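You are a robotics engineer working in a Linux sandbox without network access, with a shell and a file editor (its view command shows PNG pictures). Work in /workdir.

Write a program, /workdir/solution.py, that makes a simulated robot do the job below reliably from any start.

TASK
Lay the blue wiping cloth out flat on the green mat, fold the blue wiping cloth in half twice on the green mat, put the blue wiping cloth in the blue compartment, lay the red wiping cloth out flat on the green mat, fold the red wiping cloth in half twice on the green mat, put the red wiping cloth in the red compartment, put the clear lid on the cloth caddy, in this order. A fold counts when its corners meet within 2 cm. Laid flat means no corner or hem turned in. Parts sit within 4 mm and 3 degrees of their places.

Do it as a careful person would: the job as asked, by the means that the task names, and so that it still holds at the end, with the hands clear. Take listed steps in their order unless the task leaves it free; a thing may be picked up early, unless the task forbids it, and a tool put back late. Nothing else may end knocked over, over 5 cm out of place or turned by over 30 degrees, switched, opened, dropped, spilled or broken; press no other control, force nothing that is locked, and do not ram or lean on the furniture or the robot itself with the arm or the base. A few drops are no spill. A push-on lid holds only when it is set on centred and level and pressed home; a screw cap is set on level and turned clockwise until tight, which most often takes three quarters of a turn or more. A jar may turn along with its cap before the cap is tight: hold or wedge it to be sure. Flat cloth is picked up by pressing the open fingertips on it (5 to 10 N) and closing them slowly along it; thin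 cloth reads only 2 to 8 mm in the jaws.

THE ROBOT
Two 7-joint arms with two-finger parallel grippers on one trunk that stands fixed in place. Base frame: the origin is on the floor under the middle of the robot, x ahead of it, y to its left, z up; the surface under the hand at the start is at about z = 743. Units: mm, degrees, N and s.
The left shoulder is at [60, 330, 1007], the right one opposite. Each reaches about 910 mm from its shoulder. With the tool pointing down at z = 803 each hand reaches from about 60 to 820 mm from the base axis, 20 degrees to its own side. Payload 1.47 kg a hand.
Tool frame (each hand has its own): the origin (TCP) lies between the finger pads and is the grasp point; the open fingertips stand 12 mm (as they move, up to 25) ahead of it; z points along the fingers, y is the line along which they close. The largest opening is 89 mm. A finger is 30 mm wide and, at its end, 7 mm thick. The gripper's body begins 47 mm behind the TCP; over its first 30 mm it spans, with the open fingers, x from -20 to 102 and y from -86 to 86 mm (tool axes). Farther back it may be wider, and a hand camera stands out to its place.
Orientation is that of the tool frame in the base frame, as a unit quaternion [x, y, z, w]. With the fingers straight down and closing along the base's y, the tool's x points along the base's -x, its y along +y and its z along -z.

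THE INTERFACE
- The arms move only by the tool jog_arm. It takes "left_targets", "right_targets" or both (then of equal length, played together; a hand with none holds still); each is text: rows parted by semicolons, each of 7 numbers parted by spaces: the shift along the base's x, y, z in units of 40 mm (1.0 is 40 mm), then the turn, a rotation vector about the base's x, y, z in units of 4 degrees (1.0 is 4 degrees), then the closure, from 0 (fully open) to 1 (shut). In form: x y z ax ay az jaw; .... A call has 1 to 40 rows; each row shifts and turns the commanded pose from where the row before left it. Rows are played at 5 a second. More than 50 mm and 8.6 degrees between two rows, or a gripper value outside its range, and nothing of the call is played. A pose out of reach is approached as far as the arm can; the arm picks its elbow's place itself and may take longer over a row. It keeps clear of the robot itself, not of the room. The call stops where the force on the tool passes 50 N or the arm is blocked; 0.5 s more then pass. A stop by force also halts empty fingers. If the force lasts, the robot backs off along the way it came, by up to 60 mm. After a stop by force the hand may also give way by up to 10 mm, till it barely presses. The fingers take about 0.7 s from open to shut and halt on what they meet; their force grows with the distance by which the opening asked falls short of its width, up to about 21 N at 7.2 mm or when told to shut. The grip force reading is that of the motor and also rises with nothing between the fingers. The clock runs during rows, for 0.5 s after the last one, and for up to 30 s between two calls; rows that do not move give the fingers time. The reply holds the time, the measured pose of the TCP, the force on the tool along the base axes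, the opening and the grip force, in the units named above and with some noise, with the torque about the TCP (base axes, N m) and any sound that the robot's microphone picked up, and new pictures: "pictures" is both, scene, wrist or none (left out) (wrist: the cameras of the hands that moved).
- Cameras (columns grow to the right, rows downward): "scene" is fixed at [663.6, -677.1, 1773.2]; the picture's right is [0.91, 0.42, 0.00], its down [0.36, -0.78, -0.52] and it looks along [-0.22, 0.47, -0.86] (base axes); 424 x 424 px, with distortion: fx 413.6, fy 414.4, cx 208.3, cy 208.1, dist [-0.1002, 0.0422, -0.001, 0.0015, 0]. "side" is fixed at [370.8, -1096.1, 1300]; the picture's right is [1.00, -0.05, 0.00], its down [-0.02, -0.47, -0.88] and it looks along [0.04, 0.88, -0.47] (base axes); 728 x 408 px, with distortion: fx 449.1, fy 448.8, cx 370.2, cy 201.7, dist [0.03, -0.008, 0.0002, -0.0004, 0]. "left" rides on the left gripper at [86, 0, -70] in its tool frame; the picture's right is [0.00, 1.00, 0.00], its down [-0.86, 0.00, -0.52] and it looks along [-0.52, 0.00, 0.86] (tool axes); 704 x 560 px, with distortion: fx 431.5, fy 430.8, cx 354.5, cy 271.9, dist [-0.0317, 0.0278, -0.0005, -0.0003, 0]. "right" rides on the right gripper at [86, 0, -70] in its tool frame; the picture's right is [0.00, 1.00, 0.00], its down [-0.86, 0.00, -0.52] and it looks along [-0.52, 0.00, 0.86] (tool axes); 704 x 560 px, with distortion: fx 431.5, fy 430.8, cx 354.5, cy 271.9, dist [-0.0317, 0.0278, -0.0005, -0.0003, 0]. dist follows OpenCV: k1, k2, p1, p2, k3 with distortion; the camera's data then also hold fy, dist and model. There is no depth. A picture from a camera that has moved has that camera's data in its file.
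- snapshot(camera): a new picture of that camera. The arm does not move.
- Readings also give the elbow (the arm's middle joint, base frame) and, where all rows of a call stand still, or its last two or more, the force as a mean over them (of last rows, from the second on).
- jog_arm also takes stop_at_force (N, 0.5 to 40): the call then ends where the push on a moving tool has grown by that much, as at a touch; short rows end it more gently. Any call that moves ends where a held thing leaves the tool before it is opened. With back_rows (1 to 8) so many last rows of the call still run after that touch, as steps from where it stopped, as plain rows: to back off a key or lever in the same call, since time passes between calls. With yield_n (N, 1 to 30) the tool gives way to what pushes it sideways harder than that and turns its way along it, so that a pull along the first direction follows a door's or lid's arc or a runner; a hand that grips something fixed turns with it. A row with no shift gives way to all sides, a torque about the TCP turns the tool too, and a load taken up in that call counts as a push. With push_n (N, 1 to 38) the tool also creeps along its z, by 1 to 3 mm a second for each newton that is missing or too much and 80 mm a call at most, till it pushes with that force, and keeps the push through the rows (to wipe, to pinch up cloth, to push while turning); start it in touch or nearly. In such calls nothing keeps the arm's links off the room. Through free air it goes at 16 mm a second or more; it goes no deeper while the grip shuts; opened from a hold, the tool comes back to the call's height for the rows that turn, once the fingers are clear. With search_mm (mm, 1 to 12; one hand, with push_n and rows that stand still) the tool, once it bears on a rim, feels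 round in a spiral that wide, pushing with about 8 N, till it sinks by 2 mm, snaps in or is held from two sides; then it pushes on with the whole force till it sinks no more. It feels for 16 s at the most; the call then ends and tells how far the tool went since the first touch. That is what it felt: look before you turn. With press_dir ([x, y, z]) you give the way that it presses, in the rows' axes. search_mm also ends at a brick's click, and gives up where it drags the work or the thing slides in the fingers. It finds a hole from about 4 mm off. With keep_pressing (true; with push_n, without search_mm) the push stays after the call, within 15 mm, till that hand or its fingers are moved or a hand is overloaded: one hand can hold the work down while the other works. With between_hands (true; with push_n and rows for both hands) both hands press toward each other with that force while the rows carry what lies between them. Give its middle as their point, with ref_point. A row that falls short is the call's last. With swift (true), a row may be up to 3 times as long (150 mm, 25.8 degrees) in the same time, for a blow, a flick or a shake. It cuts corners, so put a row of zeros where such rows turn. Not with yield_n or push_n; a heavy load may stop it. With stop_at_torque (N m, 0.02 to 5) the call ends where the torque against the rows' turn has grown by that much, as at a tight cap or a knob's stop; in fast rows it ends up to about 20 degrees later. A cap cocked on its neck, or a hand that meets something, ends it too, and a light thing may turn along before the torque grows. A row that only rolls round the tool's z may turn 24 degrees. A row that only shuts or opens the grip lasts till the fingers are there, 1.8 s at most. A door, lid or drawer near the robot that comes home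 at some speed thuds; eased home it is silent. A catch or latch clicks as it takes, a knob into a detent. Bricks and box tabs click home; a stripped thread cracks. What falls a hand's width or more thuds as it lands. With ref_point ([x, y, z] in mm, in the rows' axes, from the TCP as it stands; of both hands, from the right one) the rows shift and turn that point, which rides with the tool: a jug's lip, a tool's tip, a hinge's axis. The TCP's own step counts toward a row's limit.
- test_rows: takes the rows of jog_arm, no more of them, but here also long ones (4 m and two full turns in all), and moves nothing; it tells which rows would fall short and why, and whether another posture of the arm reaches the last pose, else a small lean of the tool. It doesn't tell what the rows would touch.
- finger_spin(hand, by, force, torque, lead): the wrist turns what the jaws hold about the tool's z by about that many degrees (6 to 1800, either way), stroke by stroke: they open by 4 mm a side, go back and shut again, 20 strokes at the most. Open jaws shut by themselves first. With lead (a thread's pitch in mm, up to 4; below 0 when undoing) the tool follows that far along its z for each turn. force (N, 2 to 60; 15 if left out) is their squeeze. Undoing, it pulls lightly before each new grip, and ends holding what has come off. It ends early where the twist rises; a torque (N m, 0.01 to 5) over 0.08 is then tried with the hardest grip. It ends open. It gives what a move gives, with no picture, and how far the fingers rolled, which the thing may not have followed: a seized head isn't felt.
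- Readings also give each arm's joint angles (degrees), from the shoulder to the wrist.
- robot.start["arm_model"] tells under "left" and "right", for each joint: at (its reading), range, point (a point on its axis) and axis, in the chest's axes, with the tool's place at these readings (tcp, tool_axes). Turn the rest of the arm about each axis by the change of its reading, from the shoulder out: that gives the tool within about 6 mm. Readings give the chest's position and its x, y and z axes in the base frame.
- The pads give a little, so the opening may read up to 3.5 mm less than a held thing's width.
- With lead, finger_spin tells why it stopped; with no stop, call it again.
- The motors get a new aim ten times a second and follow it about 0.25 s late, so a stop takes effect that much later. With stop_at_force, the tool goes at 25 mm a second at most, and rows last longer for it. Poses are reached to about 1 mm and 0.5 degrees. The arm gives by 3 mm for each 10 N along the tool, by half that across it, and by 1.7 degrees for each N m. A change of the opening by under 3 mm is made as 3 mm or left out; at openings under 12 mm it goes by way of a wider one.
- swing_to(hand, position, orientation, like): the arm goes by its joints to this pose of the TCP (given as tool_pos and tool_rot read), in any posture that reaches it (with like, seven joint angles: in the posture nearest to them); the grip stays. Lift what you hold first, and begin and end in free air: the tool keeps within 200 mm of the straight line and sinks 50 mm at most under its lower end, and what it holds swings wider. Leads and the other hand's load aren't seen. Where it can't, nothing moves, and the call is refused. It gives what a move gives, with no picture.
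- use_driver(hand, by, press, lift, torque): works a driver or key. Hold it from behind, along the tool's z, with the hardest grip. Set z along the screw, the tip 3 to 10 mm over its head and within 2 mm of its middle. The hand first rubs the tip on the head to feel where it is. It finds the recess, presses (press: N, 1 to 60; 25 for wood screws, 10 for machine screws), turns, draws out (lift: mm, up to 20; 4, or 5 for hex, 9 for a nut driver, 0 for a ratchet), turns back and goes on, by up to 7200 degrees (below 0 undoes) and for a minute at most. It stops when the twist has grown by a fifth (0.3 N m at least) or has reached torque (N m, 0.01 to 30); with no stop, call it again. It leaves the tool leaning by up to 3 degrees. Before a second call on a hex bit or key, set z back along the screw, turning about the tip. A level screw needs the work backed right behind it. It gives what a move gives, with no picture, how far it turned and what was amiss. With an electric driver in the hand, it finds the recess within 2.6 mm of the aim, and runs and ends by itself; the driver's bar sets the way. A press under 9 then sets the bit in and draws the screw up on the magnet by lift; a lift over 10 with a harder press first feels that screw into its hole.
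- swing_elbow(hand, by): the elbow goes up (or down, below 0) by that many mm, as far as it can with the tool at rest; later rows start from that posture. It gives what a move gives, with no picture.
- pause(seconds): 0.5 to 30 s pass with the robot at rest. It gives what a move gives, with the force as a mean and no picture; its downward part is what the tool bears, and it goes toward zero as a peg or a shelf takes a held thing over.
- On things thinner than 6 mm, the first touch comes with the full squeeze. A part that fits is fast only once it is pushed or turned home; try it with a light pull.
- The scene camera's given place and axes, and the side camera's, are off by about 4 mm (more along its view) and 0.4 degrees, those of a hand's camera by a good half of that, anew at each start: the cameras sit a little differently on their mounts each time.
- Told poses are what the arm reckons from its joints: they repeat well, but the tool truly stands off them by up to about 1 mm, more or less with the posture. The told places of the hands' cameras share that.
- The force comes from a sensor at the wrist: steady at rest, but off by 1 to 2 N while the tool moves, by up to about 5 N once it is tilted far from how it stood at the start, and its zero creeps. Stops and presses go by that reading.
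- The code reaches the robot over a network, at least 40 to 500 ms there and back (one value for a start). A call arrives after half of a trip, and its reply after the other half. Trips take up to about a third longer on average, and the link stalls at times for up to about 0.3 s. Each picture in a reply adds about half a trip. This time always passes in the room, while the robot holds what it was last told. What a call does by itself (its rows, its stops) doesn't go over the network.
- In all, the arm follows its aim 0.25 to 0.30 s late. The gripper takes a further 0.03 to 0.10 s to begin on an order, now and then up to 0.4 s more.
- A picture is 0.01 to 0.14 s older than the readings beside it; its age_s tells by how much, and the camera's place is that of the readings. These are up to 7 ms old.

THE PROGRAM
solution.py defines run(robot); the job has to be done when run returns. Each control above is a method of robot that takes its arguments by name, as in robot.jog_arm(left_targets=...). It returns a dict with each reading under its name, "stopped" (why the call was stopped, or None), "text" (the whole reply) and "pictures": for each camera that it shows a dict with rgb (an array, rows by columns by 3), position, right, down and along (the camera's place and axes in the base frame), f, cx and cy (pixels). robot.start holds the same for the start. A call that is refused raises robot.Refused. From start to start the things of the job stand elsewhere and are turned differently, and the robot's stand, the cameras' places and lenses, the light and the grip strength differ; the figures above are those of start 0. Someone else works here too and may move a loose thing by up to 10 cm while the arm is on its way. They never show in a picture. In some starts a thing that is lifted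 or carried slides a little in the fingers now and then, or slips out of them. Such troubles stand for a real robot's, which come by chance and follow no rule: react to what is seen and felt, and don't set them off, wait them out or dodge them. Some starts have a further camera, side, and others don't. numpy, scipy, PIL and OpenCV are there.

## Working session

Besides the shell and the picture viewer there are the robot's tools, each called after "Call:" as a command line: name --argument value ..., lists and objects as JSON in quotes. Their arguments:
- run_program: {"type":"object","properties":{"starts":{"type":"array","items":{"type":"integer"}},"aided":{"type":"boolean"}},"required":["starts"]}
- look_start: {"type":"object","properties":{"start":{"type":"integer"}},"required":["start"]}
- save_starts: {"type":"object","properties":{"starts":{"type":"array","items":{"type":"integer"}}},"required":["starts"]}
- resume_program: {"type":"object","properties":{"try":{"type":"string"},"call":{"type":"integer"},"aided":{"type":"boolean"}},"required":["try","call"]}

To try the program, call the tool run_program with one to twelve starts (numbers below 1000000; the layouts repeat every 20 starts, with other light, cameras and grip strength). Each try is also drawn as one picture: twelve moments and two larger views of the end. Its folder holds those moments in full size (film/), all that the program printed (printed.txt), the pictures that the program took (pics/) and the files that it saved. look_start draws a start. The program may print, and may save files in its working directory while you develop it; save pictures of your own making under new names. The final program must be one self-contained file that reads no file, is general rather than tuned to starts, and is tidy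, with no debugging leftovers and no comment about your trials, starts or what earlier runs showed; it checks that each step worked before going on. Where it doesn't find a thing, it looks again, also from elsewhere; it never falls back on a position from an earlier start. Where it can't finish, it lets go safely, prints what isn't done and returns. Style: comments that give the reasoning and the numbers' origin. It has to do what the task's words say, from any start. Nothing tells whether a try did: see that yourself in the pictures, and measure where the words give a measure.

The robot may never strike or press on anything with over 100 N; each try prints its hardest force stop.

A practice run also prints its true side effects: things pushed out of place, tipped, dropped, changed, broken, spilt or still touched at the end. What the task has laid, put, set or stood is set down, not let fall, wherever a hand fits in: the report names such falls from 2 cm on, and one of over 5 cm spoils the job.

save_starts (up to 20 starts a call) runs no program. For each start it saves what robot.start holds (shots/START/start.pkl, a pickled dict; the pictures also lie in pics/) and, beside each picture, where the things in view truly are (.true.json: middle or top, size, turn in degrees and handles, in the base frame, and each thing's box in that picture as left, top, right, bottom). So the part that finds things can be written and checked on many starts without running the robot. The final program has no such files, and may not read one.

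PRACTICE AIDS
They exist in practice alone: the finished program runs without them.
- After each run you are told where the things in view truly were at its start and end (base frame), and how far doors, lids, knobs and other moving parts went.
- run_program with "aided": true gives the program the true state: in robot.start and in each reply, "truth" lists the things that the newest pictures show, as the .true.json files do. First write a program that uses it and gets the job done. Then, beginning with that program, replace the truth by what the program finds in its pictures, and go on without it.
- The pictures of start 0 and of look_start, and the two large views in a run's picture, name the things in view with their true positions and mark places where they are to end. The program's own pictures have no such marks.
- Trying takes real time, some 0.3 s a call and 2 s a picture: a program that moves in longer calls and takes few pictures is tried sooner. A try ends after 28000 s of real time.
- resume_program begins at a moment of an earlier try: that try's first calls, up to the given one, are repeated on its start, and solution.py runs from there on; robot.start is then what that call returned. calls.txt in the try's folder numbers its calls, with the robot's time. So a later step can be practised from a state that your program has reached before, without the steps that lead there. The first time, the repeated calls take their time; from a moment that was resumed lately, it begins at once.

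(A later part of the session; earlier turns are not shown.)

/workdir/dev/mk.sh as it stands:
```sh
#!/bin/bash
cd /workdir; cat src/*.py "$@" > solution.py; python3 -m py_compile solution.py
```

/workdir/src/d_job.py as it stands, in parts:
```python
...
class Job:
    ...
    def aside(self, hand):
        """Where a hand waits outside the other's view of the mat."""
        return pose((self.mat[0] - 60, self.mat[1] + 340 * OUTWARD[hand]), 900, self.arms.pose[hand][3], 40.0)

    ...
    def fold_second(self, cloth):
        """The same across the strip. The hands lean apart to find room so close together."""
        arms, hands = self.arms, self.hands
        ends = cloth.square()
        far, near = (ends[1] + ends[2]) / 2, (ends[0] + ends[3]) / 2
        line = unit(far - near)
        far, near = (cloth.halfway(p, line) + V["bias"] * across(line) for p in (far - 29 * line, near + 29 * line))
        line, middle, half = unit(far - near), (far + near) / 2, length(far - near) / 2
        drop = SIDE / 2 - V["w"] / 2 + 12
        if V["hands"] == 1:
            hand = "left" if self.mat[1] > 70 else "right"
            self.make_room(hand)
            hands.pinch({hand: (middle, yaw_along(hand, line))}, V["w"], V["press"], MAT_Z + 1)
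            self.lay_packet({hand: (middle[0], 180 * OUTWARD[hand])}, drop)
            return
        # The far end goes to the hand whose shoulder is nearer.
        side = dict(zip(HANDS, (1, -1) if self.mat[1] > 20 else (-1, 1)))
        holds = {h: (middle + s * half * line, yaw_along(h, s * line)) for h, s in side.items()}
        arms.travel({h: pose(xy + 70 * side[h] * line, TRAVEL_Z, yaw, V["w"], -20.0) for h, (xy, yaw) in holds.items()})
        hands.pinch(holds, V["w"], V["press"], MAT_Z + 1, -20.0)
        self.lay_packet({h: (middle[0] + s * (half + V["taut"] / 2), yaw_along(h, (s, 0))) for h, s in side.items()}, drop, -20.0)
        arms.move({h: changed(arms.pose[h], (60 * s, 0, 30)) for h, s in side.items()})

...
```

```bash
cd /workdir && sed -i 's/for h, s in side.items()}, drop, -20.0)/for h, s in side.items()}, drop, -24.0)/; s/self.mat\[1\] + 340 \* OUTWARD\[hand\]), 900/self.mat[1] + 380 * OUTWARD[hand]), 900/' src/d_job.py
export DEV="dev/log.py dev/t7.py"
ST="runs/026_start0/k_20.pkl runs/026_start12/k_08.pkl runs/026_start16/k_26.pkl runs/026_start3/k_16.pkl runs/026_start1/k_11.pkl runs/026_start5/k_10.pkl runs/026_start14/k_09.pkl runs/026_start11/k_19.pkl runs/026_start13/k_22.pkl"
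for h in 1 2; do python3 dev/dry.py "V.update(hands=$h,lean=25,w=60);trial(job,'f2',job.fold_second,cloth,'blue')" $ST; done; dev/mk.sh dev/log.py dev/t7.py
```

```text
runs/026_start0/k_20.pkl ok 19s
uns/026_start12/k_08.pkl ok 25s
uns/026_start16/k_26.pkl ok 26s
runs/026_start3/k_16.pkl ok 19s
runs/026_start1/k_11.pkl ok 19s
runs/026_start5/k_10.pkl ok 19s
uns/026_start14/k_09.pkl ok 19s
uns/026_start11/k_19.pkl ok 19s
uns/026_start13/k_22.pkl ok 19s
runs/026_start0/k_20.pkl ok 29s
uns/026_start12/k_08.pkl ok 29s
uns/026_start16/k_26.pkl ok 30s
runs/026_start3/k_16.pkl ok 23s
runs/026_start1/k_11.pkl ok 29s
runs/026_start5/k_10.pkl ok 23s
uns/026_start14/k_09.pkl ok 23s
uns/026_start11/k_19.pkl ok 30s
uns/026_start13/k_22.pkl ok 29s
```

Call:
run_program --starts '[0,1,3,4,5,7,10,11,12,13,14,16]' --aided true

```text
start 0: the program ran to its end; ended at 679 s after 293 calls; force stops 0; side effects: wiper blue is still touched; picture: runs/027_start0/film.png
truly, at the start (base frame, mm): blue wiping cloth middle [359.0, 297.0, 758.0], its own corners [[318.0, 390.0, 741.0], [330.0, 300.0, 741.0], [330.0, 194.0, 744.0], [427.0, 345.0, 742.0]], 29% lying open; green mat top [439.0, 45.0, 743.0], turned -90.0 degrees; blue compartment top [343.0, -260.0, 744.0], turned -90.0 degrees; red wiping cloth middle [624.0, 358.0, 760.0], its own corners [[542.0, 401.0, 756.0], [606.0, 356.0, 743.0], [594.0, 309.0, 741.0], [680.0, 435.0, 741.0]], 25% lying open; red compartment top [524.0, -260.0, 744.0], turned -90.0 degrees; clear lid middle [522.0, -513.0, 758.0], turned -87.0 degrees; cloth caddy middle [434.0, -260.0, 765.0], turned -90.0 degrees
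truly, at the end (base frame, mm): blue wiping cloth middle [453.0, 35.0, 752.0], its own corners [[415.0, -102.0, 745.0], [427.0, 172.0, 750.0], [372.0, 170.0, 744.0], [372.0, -98.0, 751.0]], 50% lying open; green mat top [439.0, 45.0, 743.0], turned -90.0 degrees; blue compartment top [343.0, -260.0, 744.0], turned -90.0 degrees; red wiping cloth middle [624.0, 358.0, 760.0], its own corners [[542.0, 401.0, 756.0], [606.0, 356.0, 743.0], [594.0, 309.0, 741.0], [680.0, 435.0, 741.0]], 25% lying open; red compartment top [524.0, -260.0, 744.0], turned -90.0 degrees; clear lid middle [522.0, -513.0, 758.0], turned -87.0 degrees; cloth caddy middle [434.0, -260.0, 765.0], turned -90.0 degrees

start 1: the program ran to its end; ended at 834 s after 396 calls; force stops 0; side effects: none; picture: runs/027_start1/film.png
truly, at the start (base frame, mm): blue wiping cloth middle [406.0, 331.0, 759.0], its own corners [[426.0, 430.0, 741.0], [394.0, 341.0, 741.0], [334.0, 267.0, 741.0], [490.0, 344.0, 743.0]], 27% lying open; green mat top [489.0, 45.0, 743.0], turned -90.0 degrees; blue compartment top [393.0, -260.0, 744.0], turned -90.0 degrees; red wiping cloth middle [675.0, 355.0, 761.0], its own corners [[596.0, 407.0, 753.0], [653.0, 348.0, 742.0], [639.0, 307.0, 741.0], [724.0, 436.0, 741.0]], 23% lying open; red compartment top [574.0, -260.0, 744.0], turned -90.0 degrees; clear lid middle [556.0, -461.0, 758.0], turned -90.0 degrees; cloth caddy middle [484.0, -260.0, 765.0], turned -90.0 degrees
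truly, at the end (base frame, mm): blue wiping cloth middle [473.0, 29.0, 745.0], its own corners [[338.0, 164.0, 752.0], [350.0, -108.0, 744.0], [612.0, -106.0, 744.0], [604.0, 168.0, 745.0]], 95% lying open; green mat top [489.0, 45.0, 743.0], turned -90.0 degrees; blue compartment top [393.0, -260.0, 744.0], turned -90.0 degrees; red wiping cloth middle [675.0, 355.0, 761.0], its own corners [[596.0, 407.0, 753.0], [653.0, 348.0, 742.0], [639.0, 307.0, 741.0], [724.0, 436.0, 741.0]], 23% lying open; red compartment top [574.0, -260.0, 744.0], turned -90.0 degrees; clear lid middle [556.0, -461.0, 758.0], turned -90.0 degrees; cloth caddy middle [484.0, -260.0, 765.0], turned -90.0 degrees

start 3: the program ran to its end; ended at 626 s after 242 calls; force stops 0; side effects: wiper blue is still touched; picture: runs/027_start3/film.png
truly, at the start (base frame, mm): blue wiping cloth middle [280.0, 179.0, 758.0], its own corners [[286.0, 290.0, 741.0], [258.0, 182.0, 741.0], [214.0, 115.0, 741.0], [388.0, 184.0, 743.0]], 30% lying open; green mat top [439.0, -55.0, 743.0], turned -90.0 degrees; blue compartment top [343.0, -360.0, 744.0], turned -90.0 degrees; red wiping cloth middle [579.0, 225.0, 759.0], its own corners [[477.0, 246.0, 757.0], [551.0, 223.0, 741.0], [566.0, 167.0, 746.0], [604.0, 341.0, 741.0]], 32% lying open; red compartment top [524.0, -360.0, 744.0], turned -90.0 degrees; clear lid middle [418.0, -594.0, 758.0], turned -91.0 degrees; cloth caddy middle [434.0, -360.0, 765.0], turned -90.0 degrees
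truly, at the end (base frame, mm): blue wiping cloth middle [444.0, 7.0, 994.0], its own corners [[425.0, 62.0, 852.0], [426.0, 31.0, 890.0], [439.0, -25.0, 1122.0], [427.0, 33.0, 1119.0]], 10% lying open; green mat top [439.0, -55.0, 743.0], turned -90.0 degrees; red wiping cloth middle [579.0, 225.0, 759.0], its own corners [[477.0, 246.0, 757.0], [551.0, 223.0, 741.0], [566.0, 167.0, 746.0], [604.0, 341.0, 741.0]], 32% lying open; red compartment top [524.0, -360.0, 744.0], turned -90.0 degrees; clear lid middle [418.0, -594.0, 758.0], turned -91.0 degrees; cloth caddy middle [434.0, -360.0, 765.0], turned -90.0 degrees

start 4: the program crashed; ended at 24 s after 14 calls; force stops 0; side effects: none; picture: runs/027_start4/film.png
truly, at the start (base frame, mm): blue wiping cloth middle [440.0, 383.0, 759.0], its own corners [[444.0, 487.0, 741.0], [427.0, 390.0, 741.0], [369.0, 328.0, 743.0], [533.0, 374.0, 741.0]], 27% lying open; green mat top [539.0, 145.0, 743.0], turned -90.0 degrees; blue compartment top [443.0, -160.0, 744.0], turned -90.0 degrees; red wiping cloth middle [751.0, 495.0, 757.0], its own corners [[664.0, 463.0, 755.0], [734.0, 455.0, 741.0], [844.0, 410.0, 741.0], [742.0, 634.0, 741.0]], 35% lying open; red compartment top [624.0, -160.0, 744.0], turned -90.0 degrees; clear lid middle [584.0, -417.0, 758.0], turned -86.0 degrees; cloth caddy middle [534.0, -160.0, 765.0], turned -90.0 degrees
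truly, at the end (base frame, mm): blue wiping cloth middle [440.0, 383.0, 759.0], its own corners [[444.0, 487.0, 741.0], [427.0, 390.0, 741.0], [369.0, 328.0, 743.0], [533.0, 374.0, 741.0]], 27% lying open; green mat top [539.0, 145.0, 743.0], turned -90.0 degrees; blue compartment top [443.0, -160.0, 744.0], turned -90.0 degrees; red wiping cloth middle [751.0, 495.0, 757.0], its own corners [[664.0, 463.0, 755.0], [734.0, 455.0, 741.0], [844.0, 410.0, 741.0], [742.0, 634.0, 741.0]], 35% lying open; red compartment top [624.0, -160.0, 744.0], turned -90.0 degrees; clear lid middle [584.0, -417.0, 758.0], turned -86.0 degrees; cloth caddy middle [534.0, -160.0, 765.0], turned -90.0 degrees
Traceback (most recent call last):
  File "solution.py", line 1480, in run
    job.find_mat(); print('mat', job.mat.round(1), _thing(arms, 'green mat'), arms.camera_error)
    ~~~~~~~~~~~~^^
  File "solution.py", line 879, in find_mat
    first, guess = self.mat_from("right", 0.0), self.mat
                   ~~~~~~~~~~~~~^^^^^^^^^^^^^^
  File "solution.py", line 870, in mat_from
    view = self.look(hand, self.mat, yaw=yaw)
  File "solution.py", line 866, in look
    self.arms.travel(goals)
    ~~~~~~~~~~~~~~~~^^^^^^^
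  File "solution.py", line 281, in travel
    return self.travel_once(goals)
           ~~~~~~~~~~~~~~~~^^^^^^^
  File "solution.py", line 304, in travel_once
    self.move({h: way(h) for h in goals}, 46.0)
    ~~~~~~~~~^^^^^^^^^^^^^^^^^^^^^^^^^^^^^^^^^^
  File "solution.py", line 1418, in move
    try: return _move(self, ways, *a, **k)
                ~~~~~^^^^^^^^^^^^^^^^^^^^^
  File "solution.py", line 232, in move
    raise FellShort("an arm fell short of its way")
<run_path>.FellShort: an arm fell short of its way

start 5: the program ran to its end; ended at 712 s after 282 calls; force stops 0; side effects: wiper red is still touched; picture: runs/027_start5/film.png
truly, at the start (base frame, mm): blue wiping cloth middle [346.0, 195.0, 759.0], its own corners [[327.0, 291.0, 742.0], [310.0, 200.0, 741.0], [291.0, 136.0, 754.0], [440.0, 225.0, 741.0]], 27% lying open; green mat top [439.0, -55.0, 743.0], turned -90.0 degrees; blue compartment top [343.0, -360.0, 744.0], turned -90.0 degrees; red wiping cloth middle [567.0, 252.0, 757.0], its own corners [[482.0, 272.0, 756.0], [549.0, 259.0, 741.0], [542.0, 180.0, 754.0], [548.0, 350.0, 741.0]], 28% lying open; red compartment top [524.0, -360.0, 744.0], turned -90.0 degrees; clear lid middle [407.0, -617.0, 758.0], turned -91.0 degrees; cloth caddy middle [434.0, -360.0, 765.0], turned -90.0 degrees
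truly, at the end (base frame, mm): blue wiping cloth middle [348.0, -330.0, 756.0], its own corners [[319.0, -279.0, 804.0], [278.0, -292.0, 747.0], [271.0, -278.0, 745.0], [368.0, -238.0, 782.0]], 29% lying open; green mat top [439.0, -55.0, 743.0], turned -90.0 degrees; blue compartment top [343.0, -360.0, 744.0], turned -90.0 degrees; red wiping cloth middle [346.0, -229.0, 910.0], its own corners [[323.0, -249.0, 866.0], [323.0, -187.0, 975.0], [308.0, -191.0, 990.0], [338.0, -213.0, 756.0]], 13% lying open; red compartment top [524.0, -360.0, 744.0], turned -90.0 degrees; clear lid middle [407.0, -617.0, 758.0], turned -91.0 degrees; cloth caddy middle [434.0, -360.0, 765.0], turned -90.0 degrees

start 7: the program ran to its end; ended at 626 s after 252 calls; force stops 0; side effects: wiper blue is still touched; picture: runs/027_start7/film.png
truly, at the start (base frame, mm): blue wiping cloth middle [336.0, 349.0, 760.0], its own corners [[332.0, 459.0, 741.0], [321.0, 357.0, 741.0], [281.0, 287.0, 741.0], [446.0, 354.0, 743.0]], 29% lying open; green mat top [439.0, 45.0, 743.0], turned -90.0 degrees; blue compartment top [343.0, -260.0, 744.0], turned -90.0 degrees; red wiping cloth middle [640.0, 343.0, 760.0], its own corners [[547.0, 361.0, 747.0], [606.0, 327.0, 741.0], [631.0, 277.0, 756.0], [641.0, 456.0, 741.0]], 26% lying open; red compartment top [524.0, -260.0, 744.0], turned -90.0 degrees; clear lid middle [463.0, -496.0, 758.0], turned -100.0 degrees; cloth caddy middle [434.0, -260.0, 765.0], turned -90.0 degrees
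truly, at the end (base frame, mm): blue wiping cloth middle [369.0, 21.0, 747.0], its own corners [[308.0, 158.0, 744.0], [318.0, -96.0, 744.0], [358.0, -125.0, 744.0], [317.0, 135.0, 743.0]], 47% lying open; green mat top [439.0, 45.0, 743.0], turned -90.0 degrees; blue compartment top [343.0, -260.0, 744.0], turned -90.0 degrees; red wiping cloth middle [640.0, 343.0, 760.0], its own corners [[547.0, 361.0, 747.0], [606.0, 327.0, 741.0], [631.0, 277.0, 756.0], [641.0, 456.0, 741.0]], 26% lying open; red compartment top [524.0, -260.0, 744.0], turned -90.0 degrees; clear lid middle [463.0, -496.0, 758.0], turned -100.0 degrees; cloth caddy middle [434.0, -260.0, 765.0], turned -90.0 degrees

start 10: the program ran to its end; ended at 690 s after 288 calls; force stops 0; side effects: wiper blue is still touched; picture: runs/027_start10/film.png
truly, at the start (base frame, mm): blue wiping cloth middle [311.0, 320.0, 757.0], its own corners [[320.0, 428.0, 741.0], [300.0, 332.0, 741.0], [241.0, 261.0, 759.0], [418.0, 326.0, 743.0]], 30% lying open; green mat top [439.0, 45.0, 743.0], turned -90.0 degrees; blue compartment top [343.0, -260.0, 744.0], turned -90.0 degrees; red wiping cloth middle [644.0, 337.0, 759.0], its own corners [[559.0, 356.0, 755.0], [622.0, 344.0, 741.0], [608.0, 284.0, 764.0], [675.0, 451.0, 741.0]], 29% lying open; red compartment top [524.0, -260.0, 744.0], turned -90.0 degrees; clear lid middle [430.0, -496.0, 758.0], turned -82.0 degrees; cloth caddy middle [434.0, -260.0, 765.0], turned -90.0 degrees
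truly, at the end (base frame, mm): blue wiping cloth middle [342.0, 208.0, 755.0], its own corners [[309.0, 58.0, 744.0], [351.0, 195.0, 766.0], [367.0, 356.0, 764.0], [333.0, 211.0, 746.0]], 36% lying open; green mat top [439.0, 45.0, 743.0], turned -90.0 degrees; blue compartment top [343.0, -260.0, 744.0], turned -90.0 degrees; red wiping cloth middle [644.0, 337.0, 759.0], its own corners [[559.0, 356.0, 755.0], [622.0, 344.0, 741.0], [608.0, 284.0, 764.0], [675.0, 451.0, 741.0]], 29% lying open; red compartment top [524.0, -260.0, 744.0], turned -90.0 degrees; clear lid middle [430.0, -496.0, 758.0], turned -82.0 degrees; cloth caddy middle [434.0, -260.0, 765.0], turned -90.0 degrees

start 11: the program ran to its end; ended at 795 s after 326 calls; force stops 0; side effects: wiper blue is still touched; picture: runs/027_start11/film.png
truly, at the start (base frame, mm): blue wiping cloth middle [379.0, 371.0, 758.0], its own corners [[341.0, 481.0, 747.0], [337.0, 370.0, 741.0], [363.0, 247.0, 741.0], [463.0, 410.0, 743.0]], 30% lying open; green mat top [439.0, 45.0, 743.0], turned -90.0 degrees; blue compartment top [343.0, -260.0, 744.0], turned -90.0 degrees; red wiping cloth middle [605.0, 366.0, 761.0], its own corners [[526.0, 390.0, 753.0], [572.0, 359.0, 741.0], [576.0, 305.0, 756.0], [637.0, 462.0, 741.0]], 24% lying open; red compartment top [524.0, -260.0, 744.0], turned -90.0 degrees; clear lid middle [423.0, -494.0, 758.0], turned -99.0 degrees; cloth caddy middle [434.0, -260.0, 765.0], turned -90.0 degrees
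truly, at the end (base frame, mm): blue wiping cloth middle [194.0, 33.0, 895.0], its own corners [[223.0, -99.0, 767.0], [224.0, 134.0, 794.0], [184.0, 171.0, 1010.0], [187.0, -100.0, 1011.0]], 14% lying open; green mat top [439.0, 45.0, 743.0], turned -90.0 degrees; blue compartment top [343.0, -260.0, 744.0], turned -90.0 degrees; red wiping cloth middle [605.0, 366.0, 761.0], its own corners [[526.0, 390.0, 753.0], [572.0, 359.0, 741.0], [576.0, 305.0, 756.0], [637.0, 462.0, 741.0]], 24% lying open; red compartment top [524.0, -260.0, 744.0], turned -90.0 degrees; clear lid middle [423.0, -494.0, 758.0], turned -99.0 degrees; cloth caddy middle [434.0, -260.0, 765.0], turned -90.0 degrees

start 12: the program ran to its end; ended at 664 s after 284 calls; force stops 0; side effects: none; picture: runs/027_start12/film.png
truly, at the start (base frame, mm): blue wiping cloth middle [376.0, 362.0, 759.0], its own corners [[345.0, 463.0, 741.0], [335.0, 367.0, 741.0], [344.0, 269.0, 744.0], [462.0, 399.0, 741.0]], 30% lying open; green mat top [439.0, 145.0, 743.0], turned -90.0 degrees; blue compartment top [344.0, -160.0, 744.0], turned -90.0 degrees; red wiping cloth middle [606.0, 490.0, 761.0], its own corners [[511.0, 478.0, 768.0], [571.0, 473.0, 741.0], [582.0, 427.0, 772.0], [568.0, 596.0, 741.0]], 26% lying open; red compartment top [525.0, -160.0, 744.0], turned -90.0 degrees; clear lid middle [500.0, -418.0, 758.0], turned -88.0 degrees; cloth caddy middle [434.0, -160.0, 765.0], turned -90.0 degrees
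truly, at the end (base frame, mm): blue wiping cloth middle [467.0, 135.0, 746.0], its own corners [[338.0, -8.0, 747.0], [342.0, 253.0, 744.0], [590.0, 276.0, 746.0], [602.0, 19.0, 762.0]], 93% lying open; green mat top [439.0, 145.0, 743.0], turned -90.0 degrees; blue compartment top [344.0, -160.0, 744.0], turned -90.0 degrees; red wiping cloth middle [606.0, 490.0, 761.0], its own corners [[511.0, 478.0, 768.0], [571.0, 473.0, 741.0], [582.0, 427.0, 772.0], [568.0, 596.0, 741.0]], 26% lying open; red compartment top [525.0, -160.0, 744.0], turned -90.0 degrees; clear lid middle [500.0, -418.0, 758.0], turned -88.0 degrees; cloth caddy middle [434.0, -160.0, 765.0], turned -90.0 degrees

start 13: the program ran to its end; ended at 686 s after 271 calls; force stops 0; side effects: wiper red is still touched; picture: runs/027_start13/film.png
truly, at the start (base frame, mm): blue wiping cloth middle [333.0, 325.0, 760.0], its own corners [[310.0, 419.0, 741.0], [305.0, 341.0, 741.0], [290.0, 253.0, 752.0], [418.0, 352.0, 741.0]], 27% lying open; green mat top [439.0, 45.0, 743.0], turned -90.0 degrees; blue compartment top [343.0, -260.0, 744.0], turned -90.0 degrees; red wiping cloth middle [623.0, 329.0, 759.0], its own corners [[552.0, 368.0, 750.0], [603.0, 338.0, 741.0], [581.0, 277.0, 758.0], [660.0, 434.0, 741.0]], 29% lying open; red compartment top [524.0, -260.0, 744.0], turned -90.0 degrees; clear lid middle [474.0, -488.0, 758.0], turned -97.0 degrees; cloth caddy middle [434.0, -260.0, 765.0], turned -90.0 degrees
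truly, at the end (base frame, mm): blue wiping cloth middle [343.0, -273.0, 751.0], its own corners [[286.0, -207.0, 745.0], [282.0, -229.0, 753.0], [281.0, -213.0, 754.0], [295.0, -186.0, 745.0]], 27% lying open; green mat top [439.0, 45.0, 743.0], turned -90.0 degrees; blue compartment top [343.0, -260.0, 744.0], turned -90.0 degrees; red wiping cloth middle [370.0, 282.0, 752.0], its own corners [[392.0, 250.0, 754.0], [345.0, 378.0, 755.0], [316.0, 208.0, 744.0], [394.0, 114.0, 744.0]], 39% lying open; red compartment top [524.0, -260.0, 744.0], turned -90.0 degrees; clear lid middle [474.0, -488.0, 758.0], turned -97.0 degrees; cloth caddy middle [434.0, -260.0, 765.0], turned -90.0 degrees

start 14: the program ran to its end; ended at 509 s after 222 calls; force stops 0; side effects: none; picture: runs/027_start14/film.png
truly, at the start (base frame, mm): blue wiping cloth middle [375.0, 321.0, 758.0], its own corners [[356.0, 419.0, 743.0], [332.0, 329.0, 741.0], [325.0, 242.0, 741.0], [456.0, 350.0, 741.0]], 27% lying open; green mat top [439.0, -5.0, 743.0], turned -90.0 degrees; blue compartment top [343.0, -310.0, 744.0], turned -90.0 degrees; red wiping cloth middle [627.0, 303.0, 760.0], its own corners [[535.0, 335.0, 751.0], [612.0, 301.0, 742.0], [619.0, 247.0, 761.0], [636.0, 404.0, 741.0]], 26% lying open; red compartment top [524.0, -310.0, 744.0], turned -90.0 degrees; clear lid middle [523.0, -559.0, 758.0], turned -83.0 degrees; cloth caddy middle [434.0, -310.0, 765.0], turned -90.0 degrees
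truly, at the end (base frame, mm): blue wiping cloth middle [343.0, -335.0, 753.0], its own corners [[274.0, -316.0, 753.0], [291.0, -236.0, 745.0], [260.0, -261.0, 745.0], [290.0, -294.0, 750.0]], 28% lying open; green mat top [439.0, -5.0, 743.0], turned -90.0 degrees; blue compartment top [343.0, -310.0, 744.0], turned -90.0 degrees; red wiping cloth middle [525.0, -329.0, 763.0], its own corners [[470.0, -295.0, 748.0], [481.0, -323.0, 745.0], [464.0, -316.0, 745.0], [495.0, -317.0, 746.0]], 15% lying open; red compartment top [524.0, -310.0, 744.0], turned -90.0 degrees; clear lid middle [523.0, -559.0, 758.0], turned -83.0 degrees; cloth caddy middle [434.0, -310.0, 765.0], turned -90.0 degrees

start 16: the program ran to its end; ended at 801 s after 352 calls; force stops 0; side effects: wiper blue is still touched; picture: runs/027_start16/film.png
truly, at the start (base frame, mm): blue wiping cloth middle [390.0, 420.0, 757.0], its own corners [[317.0, 509.0, 741.0], [359.0, 420.0, 741.0], [389.0, 344.0, 741.0], [464.0, 494.0, 743.0]], 29% lying open; green mat top [489.0, 95.0, 743.0], turned -90.0 degrees; blue compartment top [394.0, -210.0, 744.0], turned -90.0 degrees; red wiping cloth middle [712.0, 400.0, 761.0], its own corners [[623.0, 394.0, 752.0], [681.0, 401.0, 741.0], [689.0, 332.0, 744.0], [735.0, 514.0, 741.0]], 24% lying open; red compartment top [575.0, -210.0, 744.0], turned -90.0 degrees; clear lid middle [560.0, -444.0, 758.0], turned 82.0 degrees; cloth caddy middle [484.0, -210.0, 765.0], turned -90.0 degrees
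truly, at the end (base frame, mm): blue wiping cloth middle [448.0, 85.0, 748.0], its own corners [[388.0, 222.0, 744.0], [357.0, -43.0, 744.0], [422.0, -54.0, 745.0], [426.0, 221.0, 752.0]], 55% lying open; green mat top [489.0, 95.0, 743.0], turned -90.0 degrees; blue compartment top [394.0, -210.0, 744.0], turned -90.0 degrees; red wiping cloth middle [712.0, 400.0, 761.0], its own corners [[623.0, 394.0, 752.0], [681.0, 401.0, 741.0], [689.0, 332.0, 744.0], [735.0, 514.0, 741.0]], 24% lying open; red compartment top [575.0, -210.0, 744.0], turned -90.0 degrees; clear lid middle [560.0, -444.0, 758.0], turned 82.0 degrees; cloth caddy middle [484.0, -210.0, 765.0], turned -90.0 degrees
```

```bash
cd /workdir && wc -l src/*.py dev/*.py
```

```text
   325 src/a_motion.py
   346 src/b_vision.py
   159 src/c_cloth.py
   494 src/d_job.py
   134 dev/base.py
    24 dev/dry.py
    29 dev/e1.py
    27 dev/e2.py
    10 dev/e3.py
    22 dev/e4.py
    28 dev/e5.py
    19 dev/e6.py
    27 dev/e7.py
    42 dev/e8.py
     3 dev/e9.py
    19 dev/f1.py
    21 dev/f2.py
    32 dev/fk.py
   101 dev/log.py
    32 dev/mock.py
    31 dev/show.py
    12 dev/showk.py
    18 dev/t1.py
    21 dev/t2.py
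     8 dev/t3.py
    36 dev/t4.py
    39 dev/t5.py
     7 dev/t6.py
    90 dev/t7.py
    16 dev/testcorn.py
    17 dev/testlid.py
    11 dev/tile.py
     5 dev/tops.py
    15 dev/unf.py
    32 dev/vis.py
  2252 total
```

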